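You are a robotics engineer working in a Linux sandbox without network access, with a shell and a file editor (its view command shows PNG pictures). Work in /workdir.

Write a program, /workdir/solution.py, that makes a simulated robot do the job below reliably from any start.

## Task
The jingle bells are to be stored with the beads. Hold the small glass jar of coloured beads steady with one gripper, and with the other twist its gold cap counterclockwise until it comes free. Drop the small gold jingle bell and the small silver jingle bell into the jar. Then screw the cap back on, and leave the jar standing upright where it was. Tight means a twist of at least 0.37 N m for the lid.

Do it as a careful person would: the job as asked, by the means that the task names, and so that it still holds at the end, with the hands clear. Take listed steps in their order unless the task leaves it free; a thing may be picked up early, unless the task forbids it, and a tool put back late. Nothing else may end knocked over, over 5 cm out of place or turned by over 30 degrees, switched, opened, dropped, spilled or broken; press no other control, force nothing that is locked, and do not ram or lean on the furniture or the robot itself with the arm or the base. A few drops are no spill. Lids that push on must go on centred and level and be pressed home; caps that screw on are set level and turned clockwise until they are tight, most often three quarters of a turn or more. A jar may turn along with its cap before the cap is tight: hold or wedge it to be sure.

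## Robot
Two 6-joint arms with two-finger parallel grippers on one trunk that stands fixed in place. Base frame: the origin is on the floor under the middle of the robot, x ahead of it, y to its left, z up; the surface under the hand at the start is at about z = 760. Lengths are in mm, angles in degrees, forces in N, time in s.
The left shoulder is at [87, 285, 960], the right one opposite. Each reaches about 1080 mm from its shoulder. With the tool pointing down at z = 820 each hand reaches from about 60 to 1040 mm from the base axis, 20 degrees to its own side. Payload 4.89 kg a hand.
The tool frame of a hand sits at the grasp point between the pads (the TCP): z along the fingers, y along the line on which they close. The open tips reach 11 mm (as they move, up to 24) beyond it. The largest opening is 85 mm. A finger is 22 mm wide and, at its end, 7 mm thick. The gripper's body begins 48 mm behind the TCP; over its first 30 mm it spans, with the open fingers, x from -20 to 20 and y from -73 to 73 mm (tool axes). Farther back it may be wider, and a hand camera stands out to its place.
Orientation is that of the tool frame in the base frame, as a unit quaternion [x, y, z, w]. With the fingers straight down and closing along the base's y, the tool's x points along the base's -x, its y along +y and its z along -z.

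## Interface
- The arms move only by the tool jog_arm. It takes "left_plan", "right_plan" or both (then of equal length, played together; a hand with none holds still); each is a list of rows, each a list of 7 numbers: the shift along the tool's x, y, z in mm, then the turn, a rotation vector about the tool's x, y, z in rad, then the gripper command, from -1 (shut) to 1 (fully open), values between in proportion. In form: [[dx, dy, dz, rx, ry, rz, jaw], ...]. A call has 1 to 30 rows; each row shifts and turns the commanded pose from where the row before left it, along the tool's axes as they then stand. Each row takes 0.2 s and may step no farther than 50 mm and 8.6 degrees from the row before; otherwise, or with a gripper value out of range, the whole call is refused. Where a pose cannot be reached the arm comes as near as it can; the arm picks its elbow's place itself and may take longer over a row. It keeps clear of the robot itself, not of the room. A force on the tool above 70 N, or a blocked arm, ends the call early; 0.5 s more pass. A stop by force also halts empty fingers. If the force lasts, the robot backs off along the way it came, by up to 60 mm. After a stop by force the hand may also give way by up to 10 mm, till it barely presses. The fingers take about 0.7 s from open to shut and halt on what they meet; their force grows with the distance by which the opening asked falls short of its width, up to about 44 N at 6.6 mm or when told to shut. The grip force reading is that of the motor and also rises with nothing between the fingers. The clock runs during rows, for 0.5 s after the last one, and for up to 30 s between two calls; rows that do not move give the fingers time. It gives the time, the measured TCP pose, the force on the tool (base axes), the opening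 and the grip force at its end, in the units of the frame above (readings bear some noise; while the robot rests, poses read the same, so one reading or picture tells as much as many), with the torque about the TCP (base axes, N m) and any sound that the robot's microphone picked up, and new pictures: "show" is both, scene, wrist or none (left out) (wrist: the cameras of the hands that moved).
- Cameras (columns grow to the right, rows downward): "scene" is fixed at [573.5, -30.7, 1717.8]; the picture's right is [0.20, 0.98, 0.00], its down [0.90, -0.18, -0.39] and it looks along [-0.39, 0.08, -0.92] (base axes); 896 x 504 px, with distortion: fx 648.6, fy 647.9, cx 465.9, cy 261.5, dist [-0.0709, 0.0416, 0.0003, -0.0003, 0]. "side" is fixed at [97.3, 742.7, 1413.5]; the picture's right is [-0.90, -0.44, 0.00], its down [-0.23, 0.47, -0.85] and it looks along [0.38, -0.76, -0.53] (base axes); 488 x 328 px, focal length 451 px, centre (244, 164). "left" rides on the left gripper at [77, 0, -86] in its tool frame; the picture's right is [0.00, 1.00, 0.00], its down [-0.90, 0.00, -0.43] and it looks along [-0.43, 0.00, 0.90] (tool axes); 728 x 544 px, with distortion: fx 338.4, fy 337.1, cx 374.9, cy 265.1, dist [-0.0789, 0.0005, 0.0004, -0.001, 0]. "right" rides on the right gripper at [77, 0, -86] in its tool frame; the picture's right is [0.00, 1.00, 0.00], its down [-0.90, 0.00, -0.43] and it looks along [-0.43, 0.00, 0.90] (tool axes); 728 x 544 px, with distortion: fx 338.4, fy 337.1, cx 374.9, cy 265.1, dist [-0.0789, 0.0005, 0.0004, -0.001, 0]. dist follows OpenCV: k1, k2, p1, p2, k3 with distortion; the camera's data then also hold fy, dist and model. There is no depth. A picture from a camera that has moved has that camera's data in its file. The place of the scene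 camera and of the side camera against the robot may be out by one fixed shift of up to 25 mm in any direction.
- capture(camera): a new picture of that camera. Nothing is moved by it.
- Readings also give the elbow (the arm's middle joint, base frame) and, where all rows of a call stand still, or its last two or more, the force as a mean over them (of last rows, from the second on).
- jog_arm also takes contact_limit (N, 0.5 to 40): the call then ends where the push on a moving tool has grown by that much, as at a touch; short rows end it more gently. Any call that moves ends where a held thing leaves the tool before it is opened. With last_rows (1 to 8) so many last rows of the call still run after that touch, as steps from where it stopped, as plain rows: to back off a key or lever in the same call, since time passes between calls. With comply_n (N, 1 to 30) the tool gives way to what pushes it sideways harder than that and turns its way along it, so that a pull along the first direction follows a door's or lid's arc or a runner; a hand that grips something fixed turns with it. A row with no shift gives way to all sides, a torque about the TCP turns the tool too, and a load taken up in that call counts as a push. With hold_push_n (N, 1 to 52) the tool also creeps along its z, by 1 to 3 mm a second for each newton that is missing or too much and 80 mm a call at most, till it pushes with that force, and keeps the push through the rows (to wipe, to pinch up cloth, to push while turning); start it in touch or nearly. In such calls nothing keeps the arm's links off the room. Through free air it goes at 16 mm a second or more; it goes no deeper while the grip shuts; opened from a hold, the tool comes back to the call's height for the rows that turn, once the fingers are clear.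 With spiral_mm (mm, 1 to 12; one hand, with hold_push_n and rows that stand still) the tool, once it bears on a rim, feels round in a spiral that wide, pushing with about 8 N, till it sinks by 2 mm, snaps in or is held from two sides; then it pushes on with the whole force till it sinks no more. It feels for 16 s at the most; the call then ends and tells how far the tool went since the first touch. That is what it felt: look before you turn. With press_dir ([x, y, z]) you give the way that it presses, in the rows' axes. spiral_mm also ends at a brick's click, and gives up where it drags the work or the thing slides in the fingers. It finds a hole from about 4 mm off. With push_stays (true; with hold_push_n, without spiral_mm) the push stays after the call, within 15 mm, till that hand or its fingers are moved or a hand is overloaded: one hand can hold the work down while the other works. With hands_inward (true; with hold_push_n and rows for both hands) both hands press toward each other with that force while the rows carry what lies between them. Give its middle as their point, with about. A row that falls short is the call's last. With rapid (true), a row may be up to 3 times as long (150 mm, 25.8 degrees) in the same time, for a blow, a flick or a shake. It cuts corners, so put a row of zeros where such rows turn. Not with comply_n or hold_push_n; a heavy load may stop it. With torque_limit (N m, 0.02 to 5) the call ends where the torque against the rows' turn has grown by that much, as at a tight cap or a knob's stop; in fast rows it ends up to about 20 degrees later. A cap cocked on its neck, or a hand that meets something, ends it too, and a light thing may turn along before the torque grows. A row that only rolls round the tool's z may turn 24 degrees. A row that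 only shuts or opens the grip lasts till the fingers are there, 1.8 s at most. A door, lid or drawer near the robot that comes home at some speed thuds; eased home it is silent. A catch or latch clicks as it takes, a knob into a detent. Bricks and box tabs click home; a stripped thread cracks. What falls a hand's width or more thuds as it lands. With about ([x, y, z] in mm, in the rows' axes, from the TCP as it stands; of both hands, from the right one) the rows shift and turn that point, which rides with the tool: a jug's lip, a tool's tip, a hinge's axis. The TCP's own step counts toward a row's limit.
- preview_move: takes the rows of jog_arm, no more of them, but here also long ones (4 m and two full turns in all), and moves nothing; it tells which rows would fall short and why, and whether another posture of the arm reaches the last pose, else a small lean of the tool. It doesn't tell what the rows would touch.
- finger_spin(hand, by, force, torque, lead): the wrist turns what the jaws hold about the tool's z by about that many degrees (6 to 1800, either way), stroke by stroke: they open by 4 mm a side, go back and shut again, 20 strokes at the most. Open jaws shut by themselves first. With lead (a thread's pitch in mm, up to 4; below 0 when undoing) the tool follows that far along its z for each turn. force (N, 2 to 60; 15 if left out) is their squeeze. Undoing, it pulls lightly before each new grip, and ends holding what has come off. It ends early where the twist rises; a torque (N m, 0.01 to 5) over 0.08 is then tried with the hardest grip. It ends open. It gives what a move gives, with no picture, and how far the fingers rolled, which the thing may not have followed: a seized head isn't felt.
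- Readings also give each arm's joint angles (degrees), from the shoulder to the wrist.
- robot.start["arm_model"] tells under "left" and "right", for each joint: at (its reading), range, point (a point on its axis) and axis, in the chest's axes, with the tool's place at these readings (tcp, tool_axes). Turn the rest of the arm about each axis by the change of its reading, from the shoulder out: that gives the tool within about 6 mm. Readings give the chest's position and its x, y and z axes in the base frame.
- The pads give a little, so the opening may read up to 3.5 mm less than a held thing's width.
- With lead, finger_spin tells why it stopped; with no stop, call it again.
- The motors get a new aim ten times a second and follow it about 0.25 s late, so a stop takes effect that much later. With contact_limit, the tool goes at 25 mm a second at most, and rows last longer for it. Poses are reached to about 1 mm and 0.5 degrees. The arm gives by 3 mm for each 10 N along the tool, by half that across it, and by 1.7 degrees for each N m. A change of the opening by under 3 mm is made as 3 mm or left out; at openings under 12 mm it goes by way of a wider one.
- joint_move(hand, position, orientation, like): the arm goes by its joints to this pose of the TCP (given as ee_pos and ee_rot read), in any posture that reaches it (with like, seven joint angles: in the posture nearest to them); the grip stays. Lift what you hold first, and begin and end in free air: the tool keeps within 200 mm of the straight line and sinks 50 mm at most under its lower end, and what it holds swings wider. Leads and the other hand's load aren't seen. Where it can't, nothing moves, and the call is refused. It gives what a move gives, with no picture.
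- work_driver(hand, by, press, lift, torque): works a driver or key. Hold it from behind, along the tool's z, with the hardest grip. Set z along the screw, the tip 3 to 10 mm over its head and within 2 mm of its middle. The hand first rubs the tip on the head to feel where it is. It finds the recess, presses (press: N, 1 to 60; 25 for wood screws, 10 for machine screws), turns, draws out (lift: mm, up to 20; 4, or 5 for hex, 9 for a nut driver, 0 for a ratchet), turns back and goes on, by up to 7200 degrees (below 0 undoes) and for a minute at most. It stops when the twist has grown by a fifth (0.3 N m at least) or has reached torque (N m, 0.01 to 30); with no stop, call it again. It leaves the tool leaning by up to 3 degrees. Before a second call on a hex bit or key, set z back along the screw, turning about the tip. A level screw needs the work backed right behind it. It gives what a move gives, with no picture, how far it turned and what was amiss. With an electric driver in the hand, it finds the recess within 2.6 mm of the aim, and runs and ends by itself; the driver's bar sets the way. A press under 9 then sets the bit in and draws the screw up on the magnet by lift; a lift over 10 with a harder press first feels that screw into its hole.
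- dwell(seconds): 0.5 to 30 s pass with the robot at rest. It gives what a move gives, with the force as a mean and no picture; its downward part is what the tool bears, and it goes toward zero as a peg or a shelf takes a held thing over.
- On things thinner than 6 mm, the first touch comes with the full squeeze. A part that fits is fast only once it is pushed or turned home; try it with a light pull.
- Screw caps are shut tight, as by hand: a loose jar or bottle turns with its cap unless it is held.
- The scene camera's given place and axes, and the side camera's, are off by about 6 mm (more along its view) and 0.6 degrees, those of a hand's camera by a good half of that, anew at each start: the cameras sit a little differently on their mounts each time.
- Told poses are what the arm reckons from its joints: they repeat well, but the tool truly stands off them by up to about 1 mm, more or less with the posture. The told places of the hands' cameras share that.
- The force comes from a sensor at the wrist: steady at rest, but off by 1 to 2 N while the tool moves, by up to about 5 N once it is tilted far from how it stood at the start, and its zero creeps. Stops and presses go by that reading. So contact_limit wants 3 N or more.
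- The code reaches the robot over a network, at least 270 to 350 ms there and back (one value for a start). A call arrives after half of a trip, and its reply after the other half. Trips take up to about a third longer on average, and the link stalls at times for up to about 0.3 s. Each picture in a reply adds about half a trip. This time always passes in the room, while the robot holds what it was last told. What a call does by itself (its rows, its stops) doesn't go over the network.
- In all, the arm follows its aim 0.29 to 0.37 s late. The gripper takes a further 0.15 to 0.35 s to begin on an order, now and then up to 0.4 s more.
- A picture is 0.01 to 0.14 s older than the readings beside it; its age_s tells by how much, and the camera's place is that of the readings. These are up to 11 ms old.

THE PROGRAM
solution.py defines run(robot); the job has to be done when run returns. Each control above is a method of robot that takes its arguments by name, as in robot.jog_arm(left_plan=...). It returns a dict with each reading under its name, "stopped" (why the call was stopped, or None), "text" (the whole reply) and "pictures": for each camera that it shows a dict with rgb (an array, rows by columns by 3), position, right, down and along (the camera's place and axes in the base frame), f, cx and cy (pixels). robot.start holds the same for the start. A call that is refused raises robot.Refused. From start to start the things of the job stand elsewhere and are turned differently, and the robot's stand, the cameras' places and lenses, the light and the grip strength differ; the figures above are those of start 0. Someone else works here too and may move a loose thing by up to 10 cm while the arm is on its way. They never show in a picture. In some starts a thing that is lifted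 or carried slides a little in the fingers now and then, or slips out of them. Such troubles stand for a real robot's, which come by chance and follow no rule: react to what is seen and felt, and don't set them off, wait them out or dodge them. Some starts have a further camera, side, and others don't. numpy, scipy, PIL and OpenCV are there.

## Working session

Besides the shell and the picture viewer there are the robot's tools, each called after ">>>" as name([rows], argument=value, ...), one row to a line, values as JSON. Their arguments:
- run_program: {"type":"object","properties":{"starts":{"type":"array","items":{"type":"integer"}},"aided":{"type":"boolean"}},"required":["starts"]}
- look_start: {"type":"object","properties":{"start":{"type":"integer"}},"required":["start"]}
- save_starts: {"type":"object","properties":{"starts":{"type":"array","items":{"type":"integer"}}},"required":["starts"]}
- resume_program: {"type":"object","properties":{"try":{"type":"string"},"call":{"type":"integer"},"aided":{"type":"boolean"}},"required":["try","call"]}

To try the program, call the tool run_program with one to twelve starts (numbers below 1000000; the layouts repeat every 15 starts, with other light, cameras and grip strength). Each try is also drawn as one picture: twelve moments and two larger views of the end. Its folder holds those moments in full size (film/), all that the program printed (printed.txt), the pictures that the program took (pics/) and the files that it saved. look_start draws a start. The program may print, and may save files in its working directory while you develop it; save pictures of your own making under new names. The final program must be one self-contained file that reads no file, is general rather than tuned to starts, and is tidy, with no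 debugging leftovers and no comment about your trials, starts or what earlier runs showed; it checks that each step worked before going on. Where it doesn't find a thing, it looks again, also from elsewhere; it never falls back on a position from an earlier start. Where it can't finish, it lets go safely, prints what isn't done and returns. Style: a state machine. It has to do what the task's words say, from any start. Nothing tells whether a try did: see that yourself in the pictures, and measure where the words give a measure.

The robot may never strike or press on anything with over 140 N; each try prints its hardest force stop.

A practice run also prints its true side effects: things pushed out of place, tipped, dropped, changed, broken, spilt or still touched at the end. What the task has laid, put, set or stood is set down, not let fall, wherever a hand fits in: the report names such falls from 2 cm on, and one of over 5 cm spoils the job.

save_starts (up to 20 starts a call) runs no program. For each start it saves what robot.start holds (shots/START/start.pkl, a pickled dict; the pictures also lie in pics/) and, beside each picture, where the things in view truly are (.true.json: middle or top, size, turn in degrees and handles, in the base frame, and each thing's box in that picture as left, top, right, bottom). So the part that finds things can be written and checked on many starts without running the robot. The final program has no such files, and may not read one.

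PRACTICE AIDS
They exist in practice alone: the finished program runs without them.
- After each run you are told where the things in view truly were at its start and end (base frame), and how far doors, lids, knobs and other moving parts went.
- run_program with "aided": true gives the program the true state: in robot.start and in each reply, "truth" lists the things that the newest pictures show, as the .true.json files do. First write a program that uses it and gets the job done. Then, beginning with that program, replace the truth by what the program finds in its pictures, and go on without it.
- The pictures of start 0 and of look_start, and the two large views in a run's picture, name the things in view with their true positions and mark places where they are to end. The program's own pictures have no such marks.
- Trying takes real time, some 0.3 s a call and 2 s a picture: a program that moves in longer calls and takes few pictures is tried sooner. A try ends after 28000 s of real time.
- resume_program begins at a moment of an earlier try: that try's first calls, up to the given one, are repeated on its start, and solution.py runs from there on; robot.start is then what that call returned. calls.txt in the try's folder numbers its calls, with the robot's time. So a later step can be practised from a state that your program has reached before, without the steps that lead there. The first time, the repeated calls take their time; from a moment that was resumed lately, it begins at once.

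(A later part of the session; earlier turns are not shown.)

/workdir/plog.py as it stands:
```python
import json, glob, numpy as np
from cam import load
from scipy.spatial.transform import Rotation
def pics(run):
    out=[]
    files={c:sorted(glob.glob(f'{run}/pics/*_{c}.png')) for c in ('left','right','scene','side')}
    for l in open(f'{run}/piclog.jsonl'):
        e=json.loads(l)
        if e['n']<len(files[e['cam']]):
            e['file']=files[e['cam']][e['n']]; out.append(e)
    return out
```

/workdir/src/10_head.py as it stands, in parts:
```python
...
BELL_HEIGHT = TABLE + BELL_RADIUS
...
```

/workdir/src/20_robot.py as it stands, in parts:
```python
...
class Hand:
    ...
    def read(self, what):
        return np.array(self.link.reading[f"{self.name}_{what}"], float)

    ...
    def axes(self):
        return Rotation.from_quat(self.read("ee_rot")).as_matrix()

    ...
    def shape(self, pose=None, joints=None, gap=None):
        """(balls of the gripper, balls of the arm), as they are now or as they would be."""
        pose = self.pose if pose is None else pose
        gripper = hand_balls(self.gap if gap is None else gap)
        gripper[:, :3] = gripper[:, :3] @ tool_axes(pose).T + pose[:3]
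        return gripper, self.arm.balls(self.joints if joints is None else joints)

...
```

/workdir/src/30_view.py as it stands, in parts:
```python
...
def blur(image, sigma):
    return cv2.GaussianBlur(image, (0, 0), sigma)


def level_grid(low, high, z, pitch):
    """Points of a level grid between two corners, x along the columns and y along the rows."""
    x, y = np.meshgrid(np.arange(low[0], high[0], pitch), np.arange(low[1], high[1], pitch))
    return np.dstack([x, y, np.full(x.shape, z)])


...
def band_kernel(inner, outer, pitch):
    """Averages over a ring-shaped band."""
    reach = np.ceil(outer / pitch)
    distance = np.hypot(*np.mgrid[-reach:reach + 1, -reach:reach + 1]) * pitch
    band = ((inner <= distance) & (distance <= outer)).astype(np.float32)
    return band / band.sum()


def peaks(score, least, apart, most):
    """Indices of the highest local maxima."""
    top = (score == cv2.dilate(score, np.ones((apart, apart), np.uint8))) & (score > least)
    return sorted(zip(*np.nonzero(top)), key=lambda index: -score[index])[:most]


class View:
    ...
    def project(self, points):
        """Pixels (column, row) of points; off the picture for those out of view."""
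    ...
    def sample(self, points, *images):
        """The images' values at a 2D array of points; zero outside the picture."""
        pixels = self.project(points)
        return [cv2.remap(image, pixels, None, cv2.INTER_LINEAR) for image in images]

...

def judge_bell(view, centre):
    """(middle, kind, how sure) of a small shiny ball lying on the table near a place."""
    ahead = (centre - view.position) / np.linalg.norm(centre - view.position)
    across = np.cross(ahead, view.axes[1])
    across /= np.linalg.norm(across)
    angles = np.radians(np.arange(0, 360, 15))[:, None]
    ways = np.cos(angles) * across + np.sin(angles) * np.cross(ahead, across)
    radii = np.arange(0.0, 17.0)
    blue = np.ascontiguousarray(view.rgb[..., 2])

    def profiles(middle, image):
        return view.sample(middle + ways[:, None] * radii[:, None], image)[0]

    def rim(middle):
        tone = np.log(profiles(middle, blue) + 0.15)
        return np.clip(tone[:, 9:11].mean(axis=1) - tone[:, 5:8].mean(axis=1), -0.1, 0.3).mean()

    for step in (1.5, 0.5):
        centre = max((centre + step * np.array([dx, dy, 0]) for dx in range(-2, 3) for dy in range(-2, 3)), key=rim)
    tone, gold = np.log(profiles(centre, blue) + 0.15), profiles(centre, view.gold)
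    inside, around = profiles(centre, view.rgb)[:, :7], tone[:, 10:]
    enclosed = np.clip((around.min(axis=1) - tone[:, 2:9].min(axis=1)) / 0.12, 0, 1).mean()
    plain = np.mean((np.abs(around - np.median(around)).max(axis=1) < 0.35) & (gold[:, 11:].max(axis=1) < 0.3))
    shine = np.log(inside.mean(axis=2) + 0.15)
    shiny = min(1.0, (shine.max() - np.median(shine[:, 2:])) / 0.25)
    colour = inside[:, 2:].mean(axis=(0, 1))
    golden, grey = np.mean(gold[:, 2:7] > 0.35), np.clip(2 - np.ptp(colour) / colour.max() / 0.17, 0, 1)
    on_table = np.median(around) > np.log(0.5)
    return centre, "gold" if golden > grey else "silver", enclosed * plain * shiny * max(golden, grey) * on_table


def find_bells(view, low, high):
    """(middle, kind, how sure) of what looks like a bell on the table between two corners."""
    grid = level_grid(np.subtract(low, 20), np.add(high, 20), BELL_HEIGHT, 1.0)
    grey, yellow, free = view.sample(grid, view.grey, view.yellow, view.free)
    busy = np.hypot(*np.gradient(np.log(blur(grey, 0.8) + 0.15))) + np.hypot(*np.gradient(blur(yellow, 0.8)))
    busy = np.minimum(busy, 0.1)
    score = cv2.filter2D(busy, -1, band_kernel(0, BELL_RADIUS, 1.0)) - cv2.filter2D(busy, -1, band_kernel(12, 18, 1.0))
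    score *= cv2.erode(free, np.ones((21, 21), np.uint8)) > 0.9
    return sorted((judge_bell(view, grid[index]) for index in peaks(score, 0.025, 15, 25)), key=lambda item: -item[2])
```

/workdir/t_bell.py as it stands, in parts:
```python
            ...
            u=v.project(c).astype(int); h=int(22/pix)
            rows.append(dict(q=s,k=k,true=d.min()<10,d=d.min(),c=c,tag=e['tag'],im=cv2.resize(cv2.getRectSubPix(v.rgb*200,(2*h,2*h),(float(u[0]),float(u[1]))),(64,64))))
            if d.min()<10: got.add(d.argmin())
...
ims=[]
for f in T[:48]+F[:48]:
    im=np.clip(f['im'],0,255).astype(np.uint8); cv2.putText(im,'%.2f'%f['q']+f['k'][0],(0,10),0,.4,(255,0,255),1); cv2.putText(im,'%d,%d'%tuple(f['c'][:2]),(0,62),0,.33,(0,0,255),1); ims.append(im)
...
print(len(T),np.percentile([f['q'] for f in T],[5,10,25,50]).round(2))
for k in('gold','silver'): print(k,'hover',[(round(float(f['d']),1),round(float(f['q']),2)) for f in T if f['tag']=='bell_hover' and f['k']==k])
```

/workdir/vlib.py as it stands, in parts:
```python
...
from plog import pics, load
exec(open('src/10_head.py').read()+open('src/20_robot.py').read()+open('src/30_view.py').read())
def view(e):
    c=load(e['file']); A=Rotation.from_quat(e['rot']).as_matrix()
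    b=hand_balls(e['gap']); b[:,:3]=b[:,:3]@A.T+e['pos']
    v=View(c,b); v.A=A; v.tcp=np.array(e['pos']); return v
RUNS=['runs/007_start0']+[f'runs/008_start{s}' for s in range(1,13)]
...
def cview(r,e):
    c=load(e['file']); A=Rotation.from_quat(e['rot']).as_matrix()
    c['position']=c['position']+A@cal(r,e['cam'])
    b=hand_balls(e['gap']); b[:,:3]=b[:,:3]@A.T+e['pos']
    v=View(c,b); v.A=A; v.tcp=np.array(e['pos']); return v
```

View /workdir/tmp/a.png

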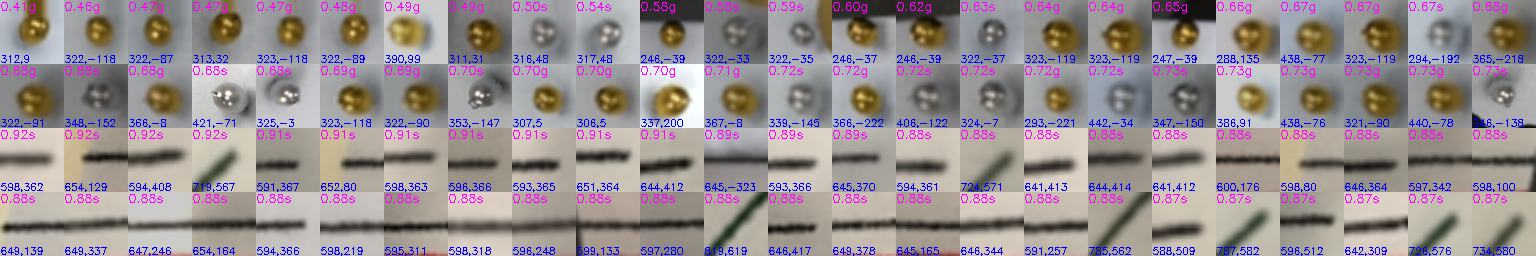

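```bash
cd /workdir; python3 - <<'E'
p='src/30_view.py'; s=open(p).read()
a=s.index("def judge_bell"); b=s.index("def find_bells")
s=s[:a]+'''def judge_bell(view, centre):
    """(kind, how sure) that a small shiny ball lies on the table at a place."""
    ahead = (centre - view.position) / np.linalg.norm(centre - view.position)
    across = np.cross(ahead, view.axes[1])
    across /= np.linalg.norm(across)
    angles = np.radians(np.arange(0, 360, 15))[:, None]
    ways = np.cos(angles) * across + np.sin(angles) * np.cross(ahead, across)
    rgb, gold = view.sample(centre + ways[:, None] * np.arange(18.0)[:, None], view.rgb, view.gold)
    tone = np.log(rgb[..., 2] + 0.15)
    around = tone[:, 11:]
    enclosed = np.clip((np.median(around, axis=1) - tone[:, 4:10].min(axis=1)) / 0.15, 0, 1).mean()
    plain = np.mean((np.abs(around - np.median(around)).max(axis=1) < 0.4) & (gold[:, 12:].max(axis=1) < 0.3))
    shine = np.log(rgb[:, :7].mean(axis=2) + 0.15)
    shiny = min(1.0, (shine[:, :5].max() - np.percentile(shine[:, 2:], 40)) / 0.25)
    colour = rgb[:, 2:7].mean(axis=(0, 1))
    golden = min(1.0, np.mean(gold[:, 2:7] > 0.3) / 0.8)
    grey = np.clip(2 - np.ptp(colour) / (colour.max() + 0.01) / 0.17, 0, 1)
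    on_table = np.median(around) > np.log(0.5)
    return "gold" if golden > grey else "silver", enclosed ** 2 * plain * shiny * max(golden, grey) * on_table


def find_bells(view, low, high):
    """(middle, kind, how sure) of what looks like a bell on the table between two corners."""
    grid = level_grid(np.subtract(low, 20), np.add(high, 20), BELL_HEIGHT + 1.5, 1.0)
    grey, yellow, free = view.sample(grid, blur(view.grey, 0.7), blur(view.yellow, 0.7), view.free)
    busy = np.minimum(np.hypot(*np.gradient(np.log(grey + 0.15))) + np.hypot(*np.gradient(yellow)), 0.1)
    score = cv2.filter2D(busy, -1, band_kernel(0, 9, 1.0)) - cv2.filter2D(busy, -1, band_kernel(12, 18, 1.0)) / 2
    score *= cv2.erode(free, np.ones((15, 15), np.uint8)) > 0.9
    found = [(grid[index], *judge_bell(view, grid[index])) for index in peaks(score, 0.025, 15, 150)]
    return sorted(found, key=lambda item: -item[2])
'''
open(p,'w').write(s)
E
sed -i "s/rows.append(dict(q=s,/if s>.1 or d.min()<10: rows.append(dict(e=(v.A.T@(c-T[d.argmin()]))[:2] if len(T) else 0,q=s,/; s/(round(float(f\['d'\]),1),round/(f['e'].round(1).tolist(),round/" t_bell.py; time python3 t_bell.py
```

```text
miss runs/008_start2 /006_left.png survey [323. -33. 770.] [109. 171.]
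220 [0.3  0.37 0.85 1.  ]
gold hover [([1.0, 0.0], 1.0), ([2.0, -1.0], 1.0), ([2.0, -0.0], 1.0), ([3.0, 0.0], 1.0), ([1.0, 0.0], 1.0), ([-0.1, -0.0], 1.0), ([3.0, 0.0], 1.0), ([2.9, -1.4], 1.0)]
silver hover [([0.0, -0.0], 0.74), ([0.8, -0.3], 0.83), ([1.0, 1.0], 0.83), ([-0.0, -0.0], 0.88), ([3.0, 0.0], 0.9), ([2.1, 0.7], 0.96), ([3.0, -0.4], 0.96), ([1.0, -0.3], 0.97), ([1.2, -0.7], 0.99), ([1.0, -1.0], 1.0), ([1.0, 0.0], 1.0), ([1.0, 0.0], 1.0)]
real	0m47.412s
user	0m44.184s
sys	0m3.911s
```

View /workdir/tmp/a.png

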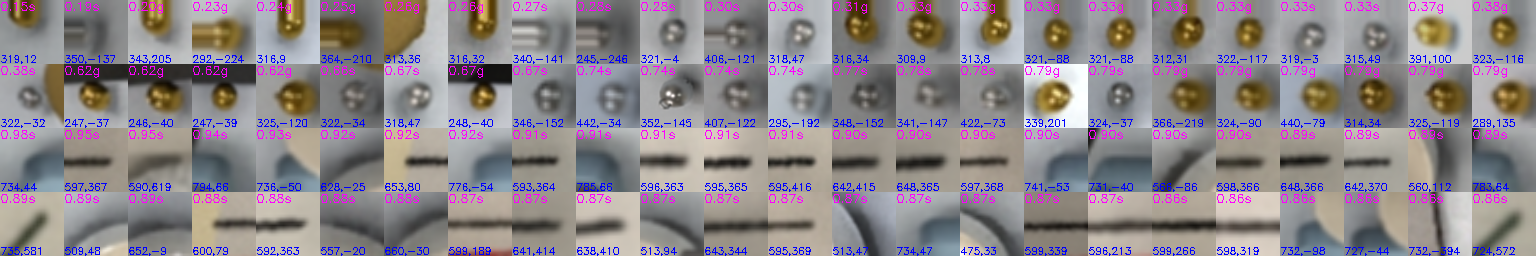

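```bash
cd /workdir; python3 - <<'E'
p='src/30_view.py'; s=open(p).read()
a=s.index("    rgb, gold = view.sample(centre + ways"); b=s.index("def find_bells")
s=s[:a]+'''    rgb, gold = view.sample(centre + ways[:, None] * np.arange(18.0)[:, None], view.rgb, view.gold)
    tones = np.log(rgb + 0.15)
    tone, around = tones.mean(axis=2), tones[:, 12:]
    table = np.median(around, axis=(0, 1))
    darkest = tone[:, 3:10].min(axis=1)
    enclosed = np.clip((np.median(tone[:, 11:], axis=1) - darkest) / 0.15, 0, 1).mean()
    plain = np.mean(np.abs(around - table).max(axis=(1, 2)) < 0.4)
    shiny = np.clip((tone[:, :5].max() - np.percentile(darkest, 85)) / 0.2, 0, 1)
    even = np.clip(2 - np.ptp(np.percentile(darkest, [10, 90])) / 0.5, 0, 1)
    colour = rgb[:, 2:7].mean(axis=(0, 1))
    golden = min(1.0, np.mean(gold[:, 2:7] > 0.3) / 0.8)
    grey = np.clip(2 - np.ptp(colour) / (colour.max() + 0.01) / 0.17, 0, 1)
    on_table = table.mean() > np.log(0.5) and np.median(gold[:, 12:]) < 0.25
    return "gold" if golden > grey else "silver", (enclosed * plain) ** 1.5 * shiny * even * max(golden, grey) * on_table


'''+s[b:]
open(p,'w').write(s)
E
sed -i "s/print(k,'hover',.*/print(k,'hover',np.round([f['q'] for f in T if f['tag']=='bell_hover' and f['k']==k],2))/" t_bell.py; time python3 t_bell.py
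```

```text
miss runs/008_start2 /006_left.png survey [323. -33. 770.] [109. 171.]
220 [0.   0.25 0.76 0.99]
gold hover [1. 1. 1. 1. 1. 1. 1. 1.]
silver hover [0.62 0.65 0.72 0.76 0.76 0.94 0.96 0.98 1.   1.   1.   1.  ]
real	0m48.610s
user	0m45.267s
sys	0m4.098s
```

View /workdir/tmp/a.png

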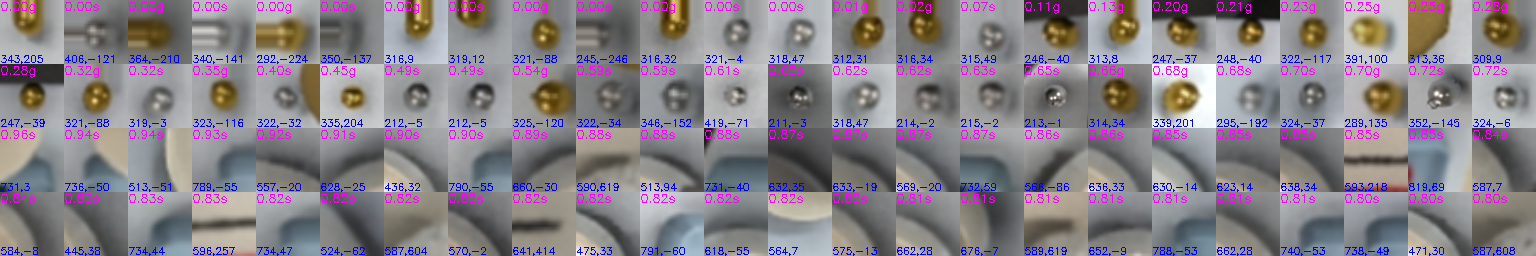

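```bash
cd /workdir; python3 - <<'E'
from vlib import *
np.set_printoptions(linewidth=200,precision=2,suppress=True)
r='runs/008_start2'; e=[e for e in pics(r) if e['tag']=='survey'][5]; v=cview(r,e)
f=find_bells(v,(500,-500),(800,600)); print(f[:3])
centre=f[0][0]; view=v
ahead = (centre - view.position) / np.linalg.norm(centre - view.position)
across = np.cross(ahead, view.axes[1]); across /= np.linalg.norm(across)
angles = np.radians(np.arange(0, 360, 15))[:, None]
ways = np.cos(angles) * across + np.sin(angles) * np.cross(ahead, across)
rgb, = view.sample(centre + ways[:, None] * np.arange(18.0)[:, None], view.rgb)
print(np.log(rgb+.15).mean(2)[::3])
E
```

```text
[(array([810. ,  65. , 769.5]), 'silver', np.float64(0.4445356675348359)), (array([ 663. , -241. ,  769.5]), 'gold', np.float64(0.4102101661464987)), (array([785. ,  52. , 769.5]), 'silver', np.float64(0.28555483291591477))]
[[-0.66 -0.67 -0.64 -0.57 -0.51 -0.45 -0.43 -0.41 -0.4  -0.4  -0.41 -0.41 -0.4  -0.4  -0.41 -0.42 -0.43 -0.44]
 [-0.66 -0.67 -0.65 -0.61 -0.57 -0.52 -0.45 -0.27 -0.11 -0.09 -0.13 -0.16 -0.2  -0.21 -0.22 -0.24 -0.27 -0.3 ]
 [-0.66 -0.66 -0.62 -0.55 -0.35 -0.22 -0.14 -0.17 -0.22 -0.25 -0.25 -0.24 -0.23 -0.22 -0.19 -0.19 -0.17 -0.16]
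 [-0.66 -0.6  -0.52 -0.36 -0.22 -0.15 -0.11 -0.11 -0.11 -0.11 -0.11 -0.1  -0.09 -0.08 -0.08 -0.08 -0.07 -0.05]
 [-0.66 -0.57 -0.44 -0.29 -0.19 -0.13 -0.1  -0.09 -0.08 -0.07 -0.06 -0.05 -0.04 -0.03 -0.01 -0.    0.01  0.02]
 [-0.66 -0.6  -0.54 -0.42 -0.31 -0.22 -0.14 -0.1  -0.11 -0.11 -0.1  -0.08 -0.07 -0.06 -0.05 -0.04 -0.05 -0.04]
 [-0.66 -0.67 -0.67 -0.65 -0.63 -0.61 -0.58 -0.56 -0.55 -0.54 -0.52 -0.49 -0.45 -0.42 -0.38 -0.34 -0.3  -0.27]
 [-0.66 -0.68 -0.67 -0.63 -0.58 -0.54 -0.5  -0.46 -0.42 -0.38 -0.36 -0.35 -0.34 -0.34 -0.33 -0.35 -0.35 -0.33]]
```

```bash
cd /workdir; python3 - <<'E'
p='src/30_view.py'; s=open(p).read()
a=s.index("def judge_bell"); b=s.index("def find_bells")
s=s[:a]+'''def judge_bell(view, guess):
    """(middle, kind, how sure) of a small shiny ball that lies on the table near a place."""
    ahead = (guess - view.position) / np.linalg.norm(guess - view.position)
    across = np.cross(ahead, view.axes[1])
    across /= np.linalg.norm(across)
    angles, radii = np.radians(np.arange(0, 360, 15))[:, None], np.arange(16.0)
    star = (np.cos(angles) * across + np.sin(angles) * np.cross(ahead, across))[:, None] * radii[:, None]
    middles = level_grid(guess - 4.5, guess + 5, guess[2], 1.5).reshape(-1, 3)
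    patches = view.sample((middles[:, None, None] + star).reshape(-1, len(radii), 3), view.rgb, view.gold)
    rgb, gold = (patch.reshape(len(middles), len(angles), *patch.shape[1:]) for patch in patches)

    # A bell is darker than the table in its blue, alike in all directions, and ends at its radius.
    tone = np.log(rgb[..., 2] + 0.15)
    table = np.median(tone[:, :, 11:], axis=2)
    depth = table - tone[:, :, 4:8].mean(axis=2)
    evenness = np.percentile(depth, 25, axis=1) / (np.percentile(depth, 85, axis=1).clip(0) + 0.05)
    best = int(np.argmax(evenness))
    rgb, gold, tone, table, depth = (values[best] for values in (rgb, gold, tone, table, depth))
    contrast = max(np.median(depth), 0.01)
    plain = np.mean(np.abs(tone[:, 10:] - np.median(table)).max(axis=1) < 0.12 + 0.6 * contrast)
    grey = np.log(rgb.mean(axis=2) + 0.15)
    glint = grey[:, :5].max() - np.percentile(grey[:, 4:8].min(axis=1), 75)
    colour = rgb[:, 2:7].mean(axis=(0, 1))
    golden = np.mean(gold[:, 2:7] > 0.3) * np.mean(gold[:, 11:] < 0.25) / 0.8
    silvery = 2 - np.ptp(colour) / (colour.max() + 0.01) / 0.17
    marks = [evenness[best] / 0.35, contrast / 0.12, plain / 0.8, glint / 0.22, max(golden, min(silvery, 1)),
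             np.median(table) > np.log(0.5)]
    judge_bell.marks = marks
    return middles[best], "gold" if golden > silvery else "silver", float(np.prod(np.clip(marks, 0, 1)))


'''+s[b:]
s=s.replace("found = [(grid[index], *judge_bell(view, grid[index])) for index in peaks(score, 0.025, 15, 150)]","found = [judge_bell(view, grid[index]) for index in peaks(score, 0.025, 15, 150)]")
open(p,'w').write(s)
E
sed -i "s/print(k,'hover',.*/print(k,'hover',[(*f['e'].round().tolist(),round(f['q'],2)) for f in T if f['tag']=='bell_hover' and f['k']==k])/" t_bell.py; time python3 t_bell.py
```

```text
miss runs/008_start2 /006_left.png survey [323. -33. 770.] [109. 171.]
216 [0.78 0.89 1.   1.  ]
gold hover [(1.0, 0.0, 1.0), (1.0, -1.0, 1.0), (2.0, -0.0, 1.0), (3.0, 0.0, 1.0), (-0.0, -0.0, 1.0), (-0.0, -0.0, 1.0), (3.0, 0.0, 1.0), (3.0, -1.0, 1.0)]
silver hover [(4.0, -0.0, 0.83), (-1.0, -2.0, 0.94), (4.0, 1.0, 1.0), (5.0, -3.0, 1.0), (3.0, -1.0, 1.0), (3.0, -1.0, 1.0), (-2.0, 5.0, 1.0), (3.0, -2.0, 1.0), (4.0, -2.0, 1.0), (4.0, 0.0, 1.0), (2.0, 4.0, 1.0), (3.0, -5.0, 1.0)]
real	1m13.361s
user	1m11.437s
sys	0m2.430s
```

View /workdir/tmp/a.png

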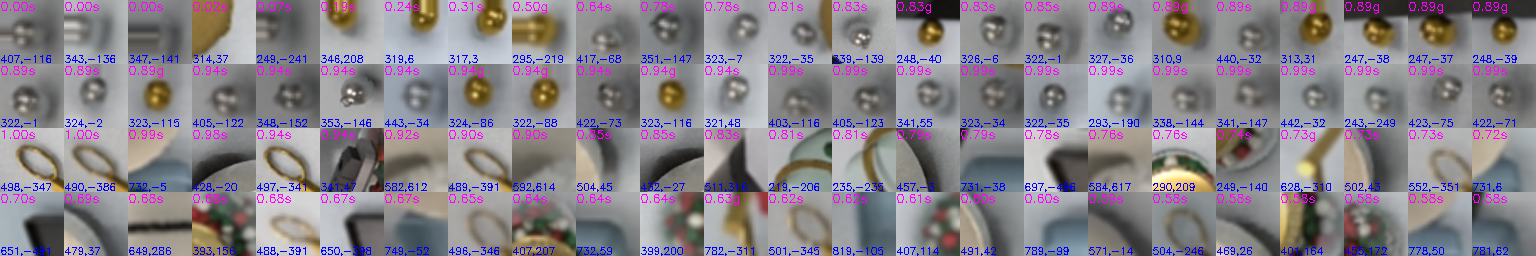

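```bash
cd /workdir; cat > t_bell2.py <<'E'
from vlib import *
rows=[]
def feats(view,c):
    ahead=(c-view.position)/np.linalg.norm(c-view.position); across=np.cross(ahead,view.axes[1]); across/=np.linalg.norm(across)
    a=np.radians(np.arange(0,360,15))[:,None]; star=(np.cos(a)*across+np.sin(a)*np.cross(ahead,across))[:,None]*np.arange(20.)[:,None]
    rgb,gold,free=view.sample(c+star,view.sm,view.gold,view.free)
    tones=np.log(rgb+.15); tone=tones.mean(2); table=np.median(tones[:,12:],(0,1))
    f={}
    f['free']=free.mean()
    f['spread70']=np.percentile(np.abs(tones[:,12:]-table).max((1,2)),70)
    f['hue80']=np.percentile(np.abs((tones-tone[...,None])[:,12:]-(table-table.mean())).mean(1).max(1),80)
    tv=np.abs(np.diff(tones,axis=1)).max(2)
    f['tvin25']=np.percentile(tv[:,1:10].sum(1),20)
    f['tvout70']=np.percentile(tv[:,12:].sum(1),70)
    f['tvratio']=f['tvin25']/(f['tvout70']+.05)
    f['glint']=tone[:,:6].max()-np.percentile(tone[:,3:9].min(1),75)
    f['dark']=table[2]-tones[:,:8,2].mean()
    f['dark25']=np.percentile(np.median(tones[:,11:16,2],1)-tones[:,3:9,2].min(1),25)
    f['gold']=np.mean(gold[:,2:7]>.3); f['goldout']=np.mean(gold[:,12:]>.25); f['gold90']=np.percentile(gold[:,2:9],90)
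    col=rgb[:,2:7].mean((0,1)); f['chroma']=np.ptp(col)/(col.max()+.01); f['table']=np.exp(table.mean())-.15
    return f
for r in RUNS:
    for e in pics(r):
        if e['cam'] not in('left','right') or e['tag'] not in('survey','start','bell_hover'): continue
        if e['tag']=='bell_hover' and r[-2:] in('t1','t7','11'): continue
        view=cview(r,e); view.sm=blur(view.rgb,.6); T=np.array([t['centre'] for t in e['things'].get('jingle bell',[])],float).reshape(-1,3); T=T[T[:,2]<775]
        grid = level_grid((150,-500),(820,620), BELL_HEIGHT + 2.5, 1.0)
        grey, yellow, free = view.sample(grid, blur(view.grey, 0.7), blur(view.yellow, 0.7), view.free)
        busy = np.minimum(np.hypot(*np.gradient(np.log(grey + 0.15))) + np.hypot(*np.gradient(yellow)), 0.1)
        score = cv2.filter2D(busy, -1, band_kernel(0, 9, 1.0)) - cv2.filter2D(busy, -1, band_kernel(12, 18, 1.0))/2
        score *= cv2.erode(free, np.ones((21, 21), np.uint8)) > 0.9
        for i in peaks(score,.025,15,150):
            c=grid[i]; f=feats(view,c); d=np.linalg.norm(T[:,:2]-c[:2],axis=1) if len(T) else np.array([99])
            if f['free']<.95 or 6<d.min()<14: continue
            pix=np.linalg.norm(c-view.position)/view.focal[0]; u=view.project(c); h=int(22/pix)
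            f.update(s=score[i],true=d.min()<6,c=c,tag=e['tag'],im=np.clip(cv2.resize(cv2.getRectSubPix(view.rgb*200,(2*h,2*h),(float(u[0]),float(u[1]))),(48,48)),0,255).astype(np.uint8))
            rows.append(f)
pickle.dump(rows,open('tmp/rows.pkl','wb'))
for k in 'spread70 hue80 tvin25 tvout70 tvratio glint dark dark25 gold goldout gold90 chroma table s'.split():
    g=np.array([f[k] for f in rows if f['true'] and f['gold']>.4]); a=np.array([f[k] for f in rows if f['true'] and f['gold']<=.4]); b=np.array([f[k] for f in rows if not f['true']])
    print('%9s'%k,'G',np.percentile(g,[0,5,50,95,100]).round(2),'S',np.percentile(a,[0,5,50,95,100]).round(2),'F',np.percentile(b,[5,25,50,75,95]).round(2))
print(len(g),len(a),len(b))
E
time python3 t_bell2.py
```

```text
 spread70 G [0.   0.06 0.1  0.74 1.04] S [0.05 0.06 0.1  0.21 0.36] F [0.04 0.17 0.36 0.66 1.01]
    hue80 G [0.   0.   0.   0.02 0.37] S [0.   0.   0.   0.01 0.32] F [0.01 0.04 0.09 0.24 0.42]
   tvin25 G [0.21 1.   1.33 1.74 1.84] S [0.32 0.4  0.57 0.93 1.1 ] F [0.06 0.14 0.25 0.48 0.84]
  tvout70 G [0.01 0.06 0.12 0.19 0.5 ] S [0.06 0.08 0.12 0.2  0.32] F [0.03 0.06 0.1  0.17 0.43]
  tvratio G [ 1.71  4.82  7.58 14.08 18.16] S [1.27 1.98 3.58 5.82 6.8 ] F [0.39 0.9  1.39 2.54 7.45]
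    glint G [0.24 0.31 0.51 0.92 1.03] S [0.27 0.31 0.43 0.75 0.91] F [0.02 0.08 0.19 0.3  0.51]
     dark G [0.67 0.75 0.92 1.07 1.13] S [0.07 0.11 0.26 0.35 0.42] F [-0.21  0.02  0.2   0.46  0.67]
   dark25 G [0.11 0.75 1.02 1.23 1.38] S [-0.03  0.16  0.29  0.42  0.47] F [-0.07  0.    0.05  0.24  0.39]
     gold G [0.66 0.85 1.   1.   1.  ] S [0. 0. 0. 0. 0.] F [0.   0.   0.   0.32 0.76]
  goldout G [0.   0.   0.   0.   0.45] S [0.   0.   0.   0.   0.28] F [0.   0.   0.   0.28 0.53]
   gold90 G [0.51 0.56 0.62 0.65 0.66] S [-0.06  0.    0.06  0.1   0.11] F [0.01 0.1  0.17 0.37 0.55]
   chroma G [0.34 0.53 0.62 0.71 0.74] S [0.   0.01 0.04 0.07 0.09] F [0.01 0.07 0.17 0.35 0.5 ]
    table G [0.6  0.67 0.85 1.03 1.21] S [0.5  0.65 0.83 1.01 1.08] F [0.28 0.51 0.72 0.86 1.01]
        s G [0.05 0.08 0.09 0.09 0.09] S [0.06 0.06 0.07 0.08 0.08] F [0.03 0.03 0.05 0.06 0.07]
86 100 16251
real	0m58.763s
user	0m55.437s
sys	0m3.967s
```

```bash
cd /workdir; python3 - <<'E'
p='src/30_view.py'; s=open(p).read()
a=s.index("def judge_bell")
s=s[:a]+'''def judge_bell(view, centre):
    """(kind, how sure) of a small shiny ball that lies on the table at a place."""
    ahead = (centre - view.position) / np.linalg.norm(centre - view.position)
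    across = np.cross(ahead, view.axes[1])
    across /= np.linalg.norm(across)
    angles = np.radians(np.arange(0, 360, 15))[:, None]
    star = (np.cos(angles) * across + np.sin(angles) * np.cross(ahead, across))[:, None] * np.arange(20.0)[:, None]
    rgb, gold, free = view.sample(centre + star, view.rgb, view.gold, view.free)
    tones = np.log(rgb + 0.15)          # by direction, by mm from the middle, by colour
    grey, blue = tones.mean(axis=2), tones[..., 2]
    around = tones[:, 12:] - np.median(tones[:, 12:], axis=(0, 1))
    tint = np.abs((around - around.mean(axis=2, keepdims=True)).mean(axis=1)).max(axis=1)
    colour = rgb[:, 2:7].mean(axis=(0, 1))
    golden = ramp(np.mean(gold[:, 2:7] > 0.3), 0.5, 0.8)
    silvery = ramp(np.ptp(colour) / (colour.max() + 0.01), 0.25, 0.12) * ramp(np.percentile(gold[:, 2:9], 90), 0.3, 0.16)
    marks = [max(golden, silvery),
             ramp(grey[:, :6].max() - np.percentile(grey[:, 3:9].min(axis=1), 75), 0.1, 0.28),      # a glint
             ramp(np.percentile(np.median(blue[:, 11:16], axis=1) - blue[:, 3:9].min(axis=1), 35), 0.03, 0.17),  # dark all round
             ramp(np.percentile(np.abs(np.diff(tones[:, 1:11], axis=1)).max(axis=2).sum(axis=1), 20), 0.2, 0.4),  # mottled
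             ramp(np.percentile(tint, 68), 0.05, 0.02),                                             # on a plain ground
             ramp(np.percentile(np.abs(around).max(axis=(1, 2)), 60), 0.45, 0.22),
             ramp(np.median(rgb[:, 12:]), 0.25, 0.4), ramp(free[:, :10].mean(), 0.7, 0.95)]
    return "gold" if golden > silvery else "silver", float(np.prod(marks))


def find_bells(view, low, high):
    """(middle, kind, how sure) of what looks like a bell on the table between two corners."""
    grid = level_grid(np.subtract(low, 20), np.add(high, 20), BELL_HEIGHT + 2.5, 1.0)
    grey, yellow, free = view.sample(grid, blur(view.grey, 0.7), blur(view.yellow, 0.7), view.free)
    busy = np.minimum(np.hypot(*np.gradient(np.log(grey + 0.15))) + np.hypot(*np.gradient(yellow)), 0.1)
    busy *= cv2.erode(free, np.ones((5, 5), np.uint8)) > 0.9
    score = cv2.filter2D(busy, -1, band_kernel(0, 9, 1.0)) - cv2.filter2D(busy, -1, band_kernel(12, 18, 1.0)) / 2
    found = [(grid[index], *judge_bell(view, grid[index])) for index in peaks(score, 0.035, 11, 200)]
    return sorted((bell for bell in found if bell[2] > 0.1), key=lambda bell: -bell[2])
'''
s=s.replace('''def level_grid(''','''def ramp(value, none, full):
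    """0 at `none`, 1 at `full` and in proportion between."""
    return float(np.clip((value - none) / (full - none), 0, 1))


def level_grid(''')
open(p,'w').write(s)
E
time python3 t_bell.py
```

```text
miss runs/008_start2 /006_left.png survey [323. -33. 770.] [109. 171.]
miss runs/008_start8 003_right.png survey [310.  34. 770.] [526. 154.]
214 [0.95 1.   1.   1.  ]
gold hover [(2.0, 0.0, 1.0), (2.0, -1.0, 1.0), (3.0, -0.0, 1.0), (3.0, 0.0, 1.0), (1.0, 0.0, 1.0), (1.0, -0.0, 1.0), (4.0, -0.0, 1.0), (3.0, -1.0, 1.0)]
silver hover [(2.0, -1.0, 0.98), (1.0, -1.0, 1.0), (-0.0, -1.0, 1.0), (1.0, 0.0, 1.0), (1.0, 1.0, 1.0), (2.0, 0.0, 1.0), (0.0, 0.0, 1.0), (1.0, -1.0, 1.0), (1.0, -0.0, 1.0), (4.0, 0.0, 1.0), (3.0, -0.0, 1.0), (3.0, -0.0, 1.0)]
real	0m48.951s
user	0m45.873s
sys	0m3.684s
```

View /workdir/tmp/a.png

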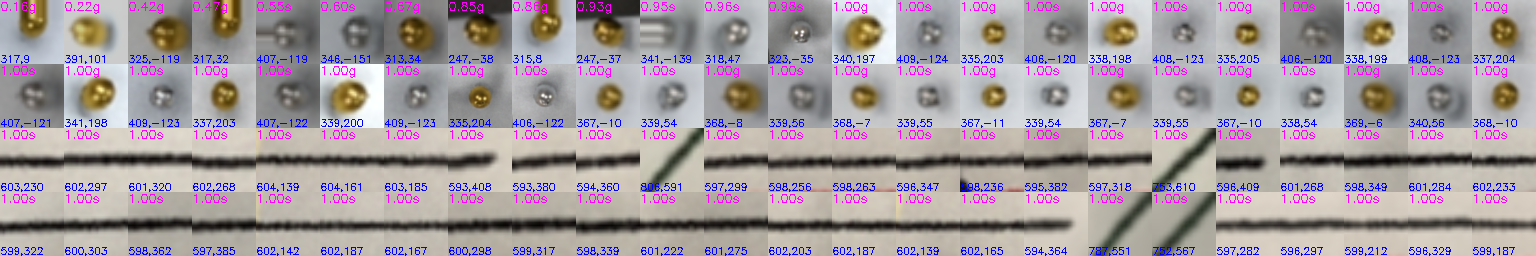

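```bash
cd /workdir; python3 - <<'E'
p='src/30_view.py'; s=open(p).read()
s=s.replace("ramp(np.percentile(np.median(blue[:, 11:16], axis=1) - blue[:, 3:9].min(axis=1), 35), 0.03, 0.17),  # dark all round",
"ramp(np.percentile(depths, 35), 0.03, 0.15),                                           # dark all round\n             ramp(np.percentile(depths, 35) / (np.percentile(depths, 95).clip(0) + 0.01), 0.12, 0.3),")
s=s.replace("    colour = rgb[:, 2:7].mean(axis=(0, 1))\n    golden = ramp","    depths = np.median(blue[:, 11:16], axis=1) - blue[:, 4:10].min(axis=1)\n    colour = rgb[:, 2:7].mean(axis=(0, 1))\n    golden = ramp")
s=s.replace("BELL_HEIGHT + 2.5, 1.0)","BELL_HEIGHT, 1.0)")
open(p,'w').write(s)
E
time python3 t_bell.py
```

```text
miss runs/008_start2 /006_left.png survey [323. -33. 770.] [109. 171.]
miss runs/008_start5 /000_left.png start [ 352. -145.  770.] [16. 37.]
miss runs/008_start8 003_right.png survey [310.  34. 770.] [526. 154.]
212 [0.91 1.   1.   1.  ]
gold hover [(0.0, 0.0, 1.0), (1.0, -1.0, 1.0), (2.0, -0.0, 1.0), (2.0, 0.0, 1.0), (0.0, -0.0, 1.0), (-1.0, -0.0, 1.0), (3.0, 0.0, 1.0), (2.0, -1.0, 1.0)]
silver hover [(2.0, -0.0, 0.54), (1.0, -0.0, 0.56), (0.0, -1.0, 1.0), (1.0, -0.0, 1.0), (-2.0, 1.0, 1.0), (-0.0, 0.0, 1.0), (-2.0, -2.0, 1.0), (1.0, -0.0, 1.0), (-0.0, -2.0, 1.0), (0.0, -1.0, 1.0), (-0.0, 2.0, 1.0), (2.0, 0.0, 1.0)]
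real	0m51.882s
user	0m48.994s
sys	0m3.571s
```

View /workdir/tmp/a.png

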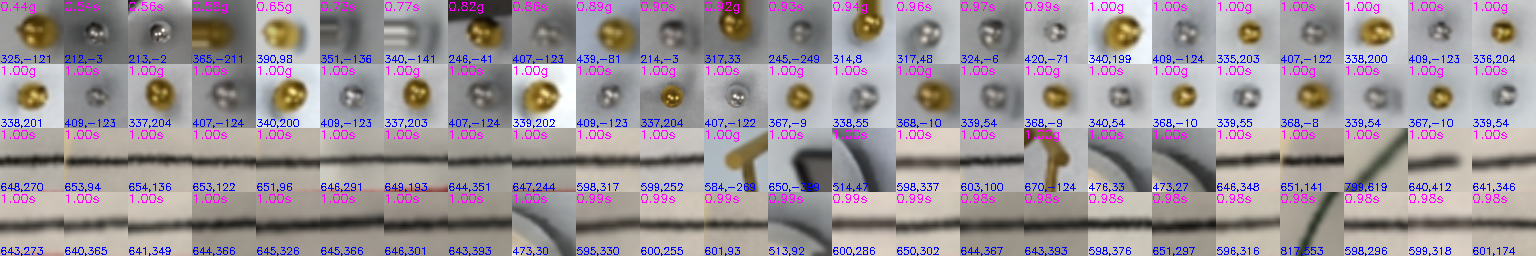

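```bash
cd /workdir; python3 - <<'E'
p='src/30_view.py'; s=open(p).read()
a=s.index("def judge_bell")
s=s[:a]+'''def judge_bell(view, centre):
    """(kind, how sure) of a small shiny ball that lies on the table at a place."""
    ahead = (centre - view.position) / np.linalg.norm(centre - view.position)
    across = np.cross(ahead, view.axes[1])
    across /= np.linalg.norm(across)
    down, right = np.mgrid[-18:19, -18:19]
    patch = centre + right[..., None] * across + down[..., None] * np.cross(ahead, across)
    rgb, gold, free = view.sample(patch, view.rgb, view.gold, view.free)
    distance = np.hypot(down, right)
    core, body, outline, ground = distance < 5, distance < 6.5, distance < 10, (12 < distance) & (distance < 18)

    tones = np.log(blur(rgb, 0.6) + 0.15)
    grey, around = tones.mean(axis=2), tones[ground] - np.median(tones[ground], axis=0)
    slopes = np.stack(np.gradient(grey), -1)[outline]
    weakest, strongest = np.linalg.eigvalsh(slopes.T @ slopes / len(slopes))
    colour = rgb[body].mean(axis=0)
    golden = ramp(np.mean(gold[body] > 0.3), 0.5, 0.8)
    silvery = ramp(np.ptp(colour) / (colour.max() + 0.01), 0.25, 0.12) * ramp(np.percentile(gold[outline], 92), 0.3, 0.16)
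    marks = {"colour": max(golden, silvery),
             "round": ramp(weakest / (strongest + 1e-6), 0.25, 0.5),
             "glint": ramp((grey - blur(grey, 3.0))[core].max(), 0.05, 0.13),
             "darker": ramp(np.median(tones[ground, 2]) - np.median(tones[body, 2]), 0.0, 0.12),
             "even ground": ramp(np.percentile(np.abs(around).max(axis=1), 70), 0.3, 0.15),
             "plain ground": ramp(np.percentile(np.ptp(around, axis=1), 75), 0.12, 0.06),
             "light ground": ramp(np.median(rgb[ground]), 0.25, 0.4),
             "in sight": ramp(free[outline].mean(), 0.7, 0.95)}
    judge_bell.marks = marks
    return "gold" if golden > silvery else "silver", float(np.prod(list(marks.values())))


'''+s[s.index("def find_bells"):]
open(p,'w').write(s)
E
sed -i "s/rows.append(dict(e=/rows.append(dict(m=(judge_bell(v,c),judge_bell.marks)[1],e=/" t_bell.py; echo "
for f in T[:22]: print(f['tag'],f['c'][:2],{k:round(x,2) for k,x in f['m'].items() if x<.9})" >> t_bell.py; time python3 t_bell.py
```

```text
miss runs/008_start2 /002_left.png survey [323. -33. 770.] [176. 167.]
miss runs/008_start2 /006_left.png survey [323. -33. 770.] [109. 171.]
miss runs/008_start5 /000_left.png start [ 352. -145.  770.] [16. 37.]
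miss runs/008_start8 003_right.png survey [310.  34. 770.] [526. 154.]
miss runs/008_start9 /002_left.png survey [248. -39. 770.] [159. 101.]
miss runs/008_start9 003_right.png survey [248. -39. 770.] [472.  93.]
miss runs/008_start9 /006_left.png survey [248. -39. 770.] [ 89. 106.]
miss runs/008_start9 007_right.png survey [248. -39. 770.] [388.  92.]
203 [0.89 1.   1.   1.  ]
gold hover [(2.0, 0.0, 0.55), (0.0, 0.0, 1.0), (1.0, -1.0, 1.0), (2.0, -0.0, 1.0), (0.0, -0.0, 1.0), (-1.0, -0.0, 1.0), (3.0, 0.0, 1.0), (2.0, -1.0, 1.0)]
silver hover [(0.0, -1.0, 0.76), (1.0, -0.0, 0.87), (1.0, -0.0, 1.0), (-2.0, 1.0, 1.0), (-0.0, 0.0, 1.0), (-2.0, -2.0, 1.0), (1.0, -0.0, 1.0), (-0.0, -2.0, 1.0), (0.0, -1.0, 1.0), (-0.0, 2.0, 1.0), (2.0, 0.0, 1.0), (2.0, -0.0, 1.0)]
start [390.  98.] {'colour': 0.89, 'glint': 0.21}
survey [319.  47.] {'round': 0.22}
bell_hover [309.   9.] {'even ground': 0.55}
survey [317.  33.] {'colour': 0.74, 'even ground': 0.74}
survey [214.  -3.] {'round': 0.66}
survey [314.   8.] {'colour': 0.67}
start [439. -81.] {'colour': 0.67}
survey [214.  -3.] {'round': 0.74}
bell_hover [ 407. -122.] {'round': 0.76}
bell_hover [213.  -2.] {'round': 0.87}
survey [420. -72.] {'round': 0.89}
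start [288. 133.] {}
survey [ 367. -222.] {}
survey [441. -80.] {}
survey [ 366. -221.] {}
start [340. 199.] {}
start [ 409. -124.] {}
survey [335. 203.] {}
survey [ 407. -122.] {}
survey [338. 200.] {}
survey [ 409. -123.] {}
survey [336. 204.] {}
real	0m52.507s
user	0m49.770s
sys	0m3.310s
```

View /workdir/tmp/a.png

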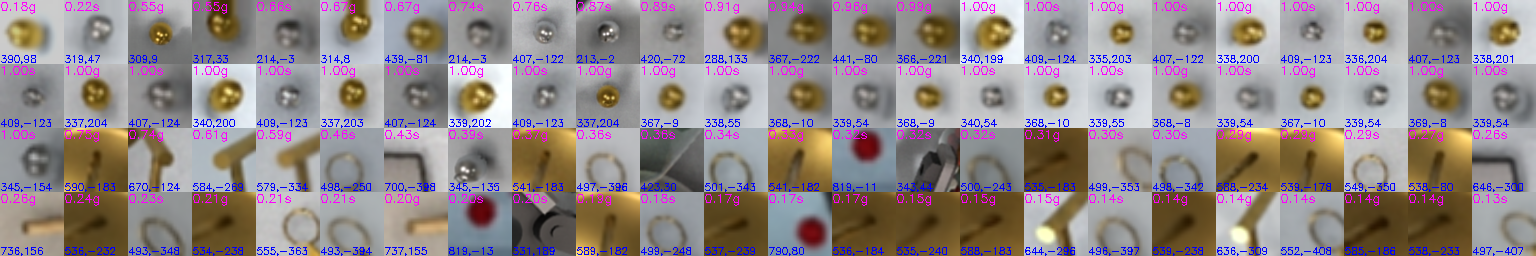

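```bash
cd /workdir; python3 - <<'E'
p='src/30_view.py'; s=open(p).read()
s=s.replace("""    slopes = np.stack(np.gradient(grey), -1)[outline]
""","""    slopes = np.stack(np.gradient(grey), -1)[distance < 8.5]
    slopes /= np.maximum(np.linalg.norm(slopes, axis=1, keepdims=True), 0.05)
""")
s=s.replace("ramp(weakest / (strongest + 1e-6), 0.25, 0.5)","ramp(weakest / (strongest + 1e-6), 0.3, 0.55)")
s=s.replace("np.abs(around).max(axis=1), 70), 0.3, 0.15)","np.abs(around).max(axis=1), 58), 0.26, 0.14)")
s=s.replace("np.ptp(around, axis=1), 75), 0.12, 0.06)","np.ptp(around, axis=1), 65), 0.1, 0.05)")
s=s.replace('''ramp(np.median(rgb[ground]), 0.25, 0.4),''','''ramp(np.median(rgb[ground]), 0.25, 0.4) * ramp(np.mean(gold[ground] > 0.3), 0.4, 0.1),''')
open(p,'w').write(s)
E
sed -i 's/for f in T\[:22\]/for f in T[:14]/; s/T\[:48\]+F\[:48\]/T[:24]+F[:24]/' t_bell.py; time python3 t_bell.py
```

```text
miss runs/008_start2 /006_left.png survey [323. -33. 770.] [109. 171.]
miss runs/008_start5 /000_left.png start [ 352. -145.  770.] [16. 37.]
miss runs/008_start8 003_right.png survey [310.  34. 770.] [526. 154.]
214 [0.92 1.   1.   1.  ]
gold hover [(0.0, 0.0, 1.0), (1.0, -1.0, 1.0), (2.0, -0.0, 1.0), (2.0, 0.0, 1.0), (0.0, -0.0, 1.0), (-1.0, -0.0, 1.0), (3.0, 0.0, 1.0), (2.0, -1.0, 1.0)]
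silver hover [(0.0, -1.0, 1.0), (1.0, -0.0, 1.0), (-2.0, 1.0, 1.0), (-0.0, 0.0, 1.0), (-2.0, -2.0, 1.0), (1.0, -0.0, 1.0), (-0.0, -2.0, 1.0), (0.0, -1.0, 1.0), (-0.0, 2.0, 1.0), (2.0, 0.0, 1.0), (2.0, -0.0, 1.0), (1.0, -0.0, 1.0)]
survey [317.  32.] {'colour': 0.16}
start [390.  98.] {'colour': 0.89, 'glint': 0.21}
survey [323. -33.] {'light ground': 0.49}
survey [ 365. -211.] {'colour': 0.62}
survey [317.  33.] {'colour': 0.74, 'even ground': 0.9}
survey [314.   8.] {'colour': 0.67}
start [439. -81.] {'colour': 0.67}
survey [ 246. -248.] {'in sight': 0.76}
start [ 407. -122.] {'even ground': 0.86}
survey [ 340. -141.] {'in sight': 0.89}
start [288. 133.] {}
survey [246. -41.] {}
survey [ 367. -222.] {}
survey [441. -80.] {}
real	0m54.006s
user	0m50.849s
sys	0m3.690s
```

View /workdir/tmp/a.png

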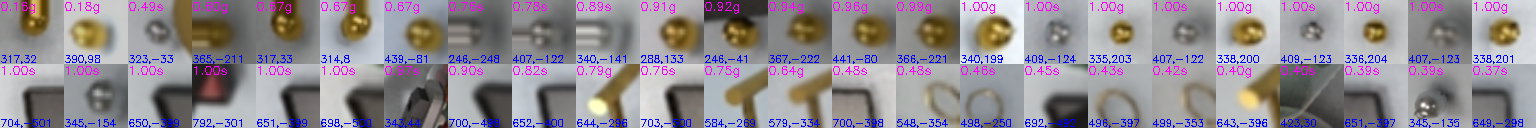

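```bash
cd /workdir; python3 - <<'E'
p='src/30_view.py'; s=open(p).read()
s=s.replace('''             "glint": ramp((grey - blur(grey, 3.0))[core].max(), 0.05, 0.13),
''','''             "glint": ramp((grey - cv2.morphologyEx(grey, cv2.MORPH_OPEN, np.ones((7, 7))))[core].max(), 0.04, 0.14),
             "not black": ramp(np.percentile(grey[outline], 12) - np.median(grey[ground]), -0.9 - 0.3 * golden, -0.6 - 0.3 * golden),
''')
open(p,'w').write(s)
E
time python3 t_bell.py | grep -v hover\ \\[\(
```

```text
miss runs/008_start2 /006_left.png survey [323. -33. 770.] [109. 171.]
miss runs/008_start5 /000_left.png start [ 352. -145.  770.] [16. 37.]
miss runs/008_start8 003_right.png survey [310.  34. 770.] [526. 154.]
214 [0.83 1.   1.   1.  ]
survey [317.  32.] {'colour': 0.16, 'not black': 0.71}
survey [248. -39.] {'not black': 0.39}
survey [323. -33.] {'light ground': 0.49}
survey [247. -38.] {'not black': 0.54}
survey [ 365. -211.] {'colour': 0.62}
survey [314.   8.] {'colour': 0.67}
survey [317.  33.] {'colour': 0.74, 'even ground': 0.9}
start [439. -81.] {'colour': 0.67}
survey [ 246. -248.] {'in sight': 0.76}
start [ 407. -122.] {'even ground': 0.86}
survey [247. -39.] {'not black': 0.83}
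survey [211.  -4.] {'not black': 0.83}
start [390.  98.] {'colour': 0.89}
survey [ 340. -141.] {'in sight': 0.89}
real	0m53.743s
user	0m50.798s
sys	0m3.417s
```

View /workdir/tmp/a.png

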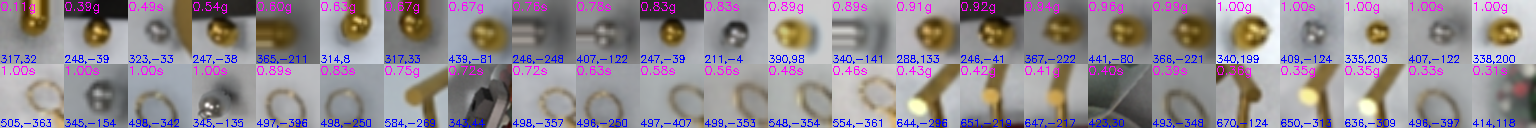

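```bash
cd /workdir; python3 - <<'E'
p='src/30_view.py'; s=open(p).read()
a=s.index("    colour = rgb[body].mean(axis=0)"); b=s.index("    judge_bell.marks")
s=s[:a]+'''    colour = rgb[body].mean(axis=0)
    golden = ramp(np.mean(gold[body] > 0.3), 0.5, 0.8)
    silvery = (ramp(np.ptp(colour) / (colour.max() + 0.01), 0.25, 0.12)
               * ramp(np.percentile(gold[distance < 8.5], 92) - np.median(gold[ground]), 0.17, 0.1)
               * ramp(np.percentile(grey[body], 20) - np.median(grey[ground]), -0.95, -0.7))
    marks = {"colour": max(golden, silvery),
             "round": ramp(weakest / (strongest + 1e-6), 0.3, 0.55),
             "glint": ramp((grey - cv2.morphologyEx(grey, cv2.MORPH_OPEN, np.ones((7, 7))))[core].max(), 0.05, 0.16),
             "darker": ramp(np.median(tones[ground, 2]) - np.median(tones[body, 2]), 0.02, 0.14),
             "even ground": ramp(np.percentile(np.abs(around).max(axis=1), 58), 0.26, 0.14),
             "plain ground": ramp(np.percentile(np.ptp(around, axis=1), 65), 0.1, 0.05),
             "light ground": ramp(np.median(rgb[ground]), 0.25, 0.4) * ramp(np.mean(gold[ground] > 0.3), 0.4, 0.1),
             "in sight": ramp(free[outline].mean(), 0.7, 0.95)}
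'''+s[b:]
open(p,'w').write(s)
E
time python3 t_bell.py | grep -v hover\ \\[\(
```

```text
miss runs/008_start2 /006_left.png survey [323. -33. 770.] [109. 171.]
miss runs/008_start5 /000_left.png start [ 352. -145.  770.] [16. 37.]
miss runs/008_start8 003_right.png survey [310.  34. 770.] [526. 154.]
214 [0.69 0.84 1.   1.  ]
survey [317.  32.] {'colour': 0.16}
survey [323. -33.] {'light ground': 0.49}
survey [ 294. -191.] {'colour': 0.56}
survey [ 365. -211.] {'colour': 0.62}
survey [504.  57.] {'colour': 0.6}
survey [323. -37.] {'colour': 0.62}
survey [317.  48.] {'colour': 0.65}
survey [ 294. -193.] {'colour': 0.65}
survey [317.  33.] {'colour': 0.74, 'even ground': 0.9}
survey [314.   8.] {'colour': 0.67}
start [439. -81.] {'colour': 0.67}
survey [ 352. -144.] {'colour': 0.7}
survey [323. -36.] {'colour': 0.74}
survey [ 409. -123.] {'colour': 0.75}
real	0m53.090s
user	0m50.496s
sys	0m3.161s
```

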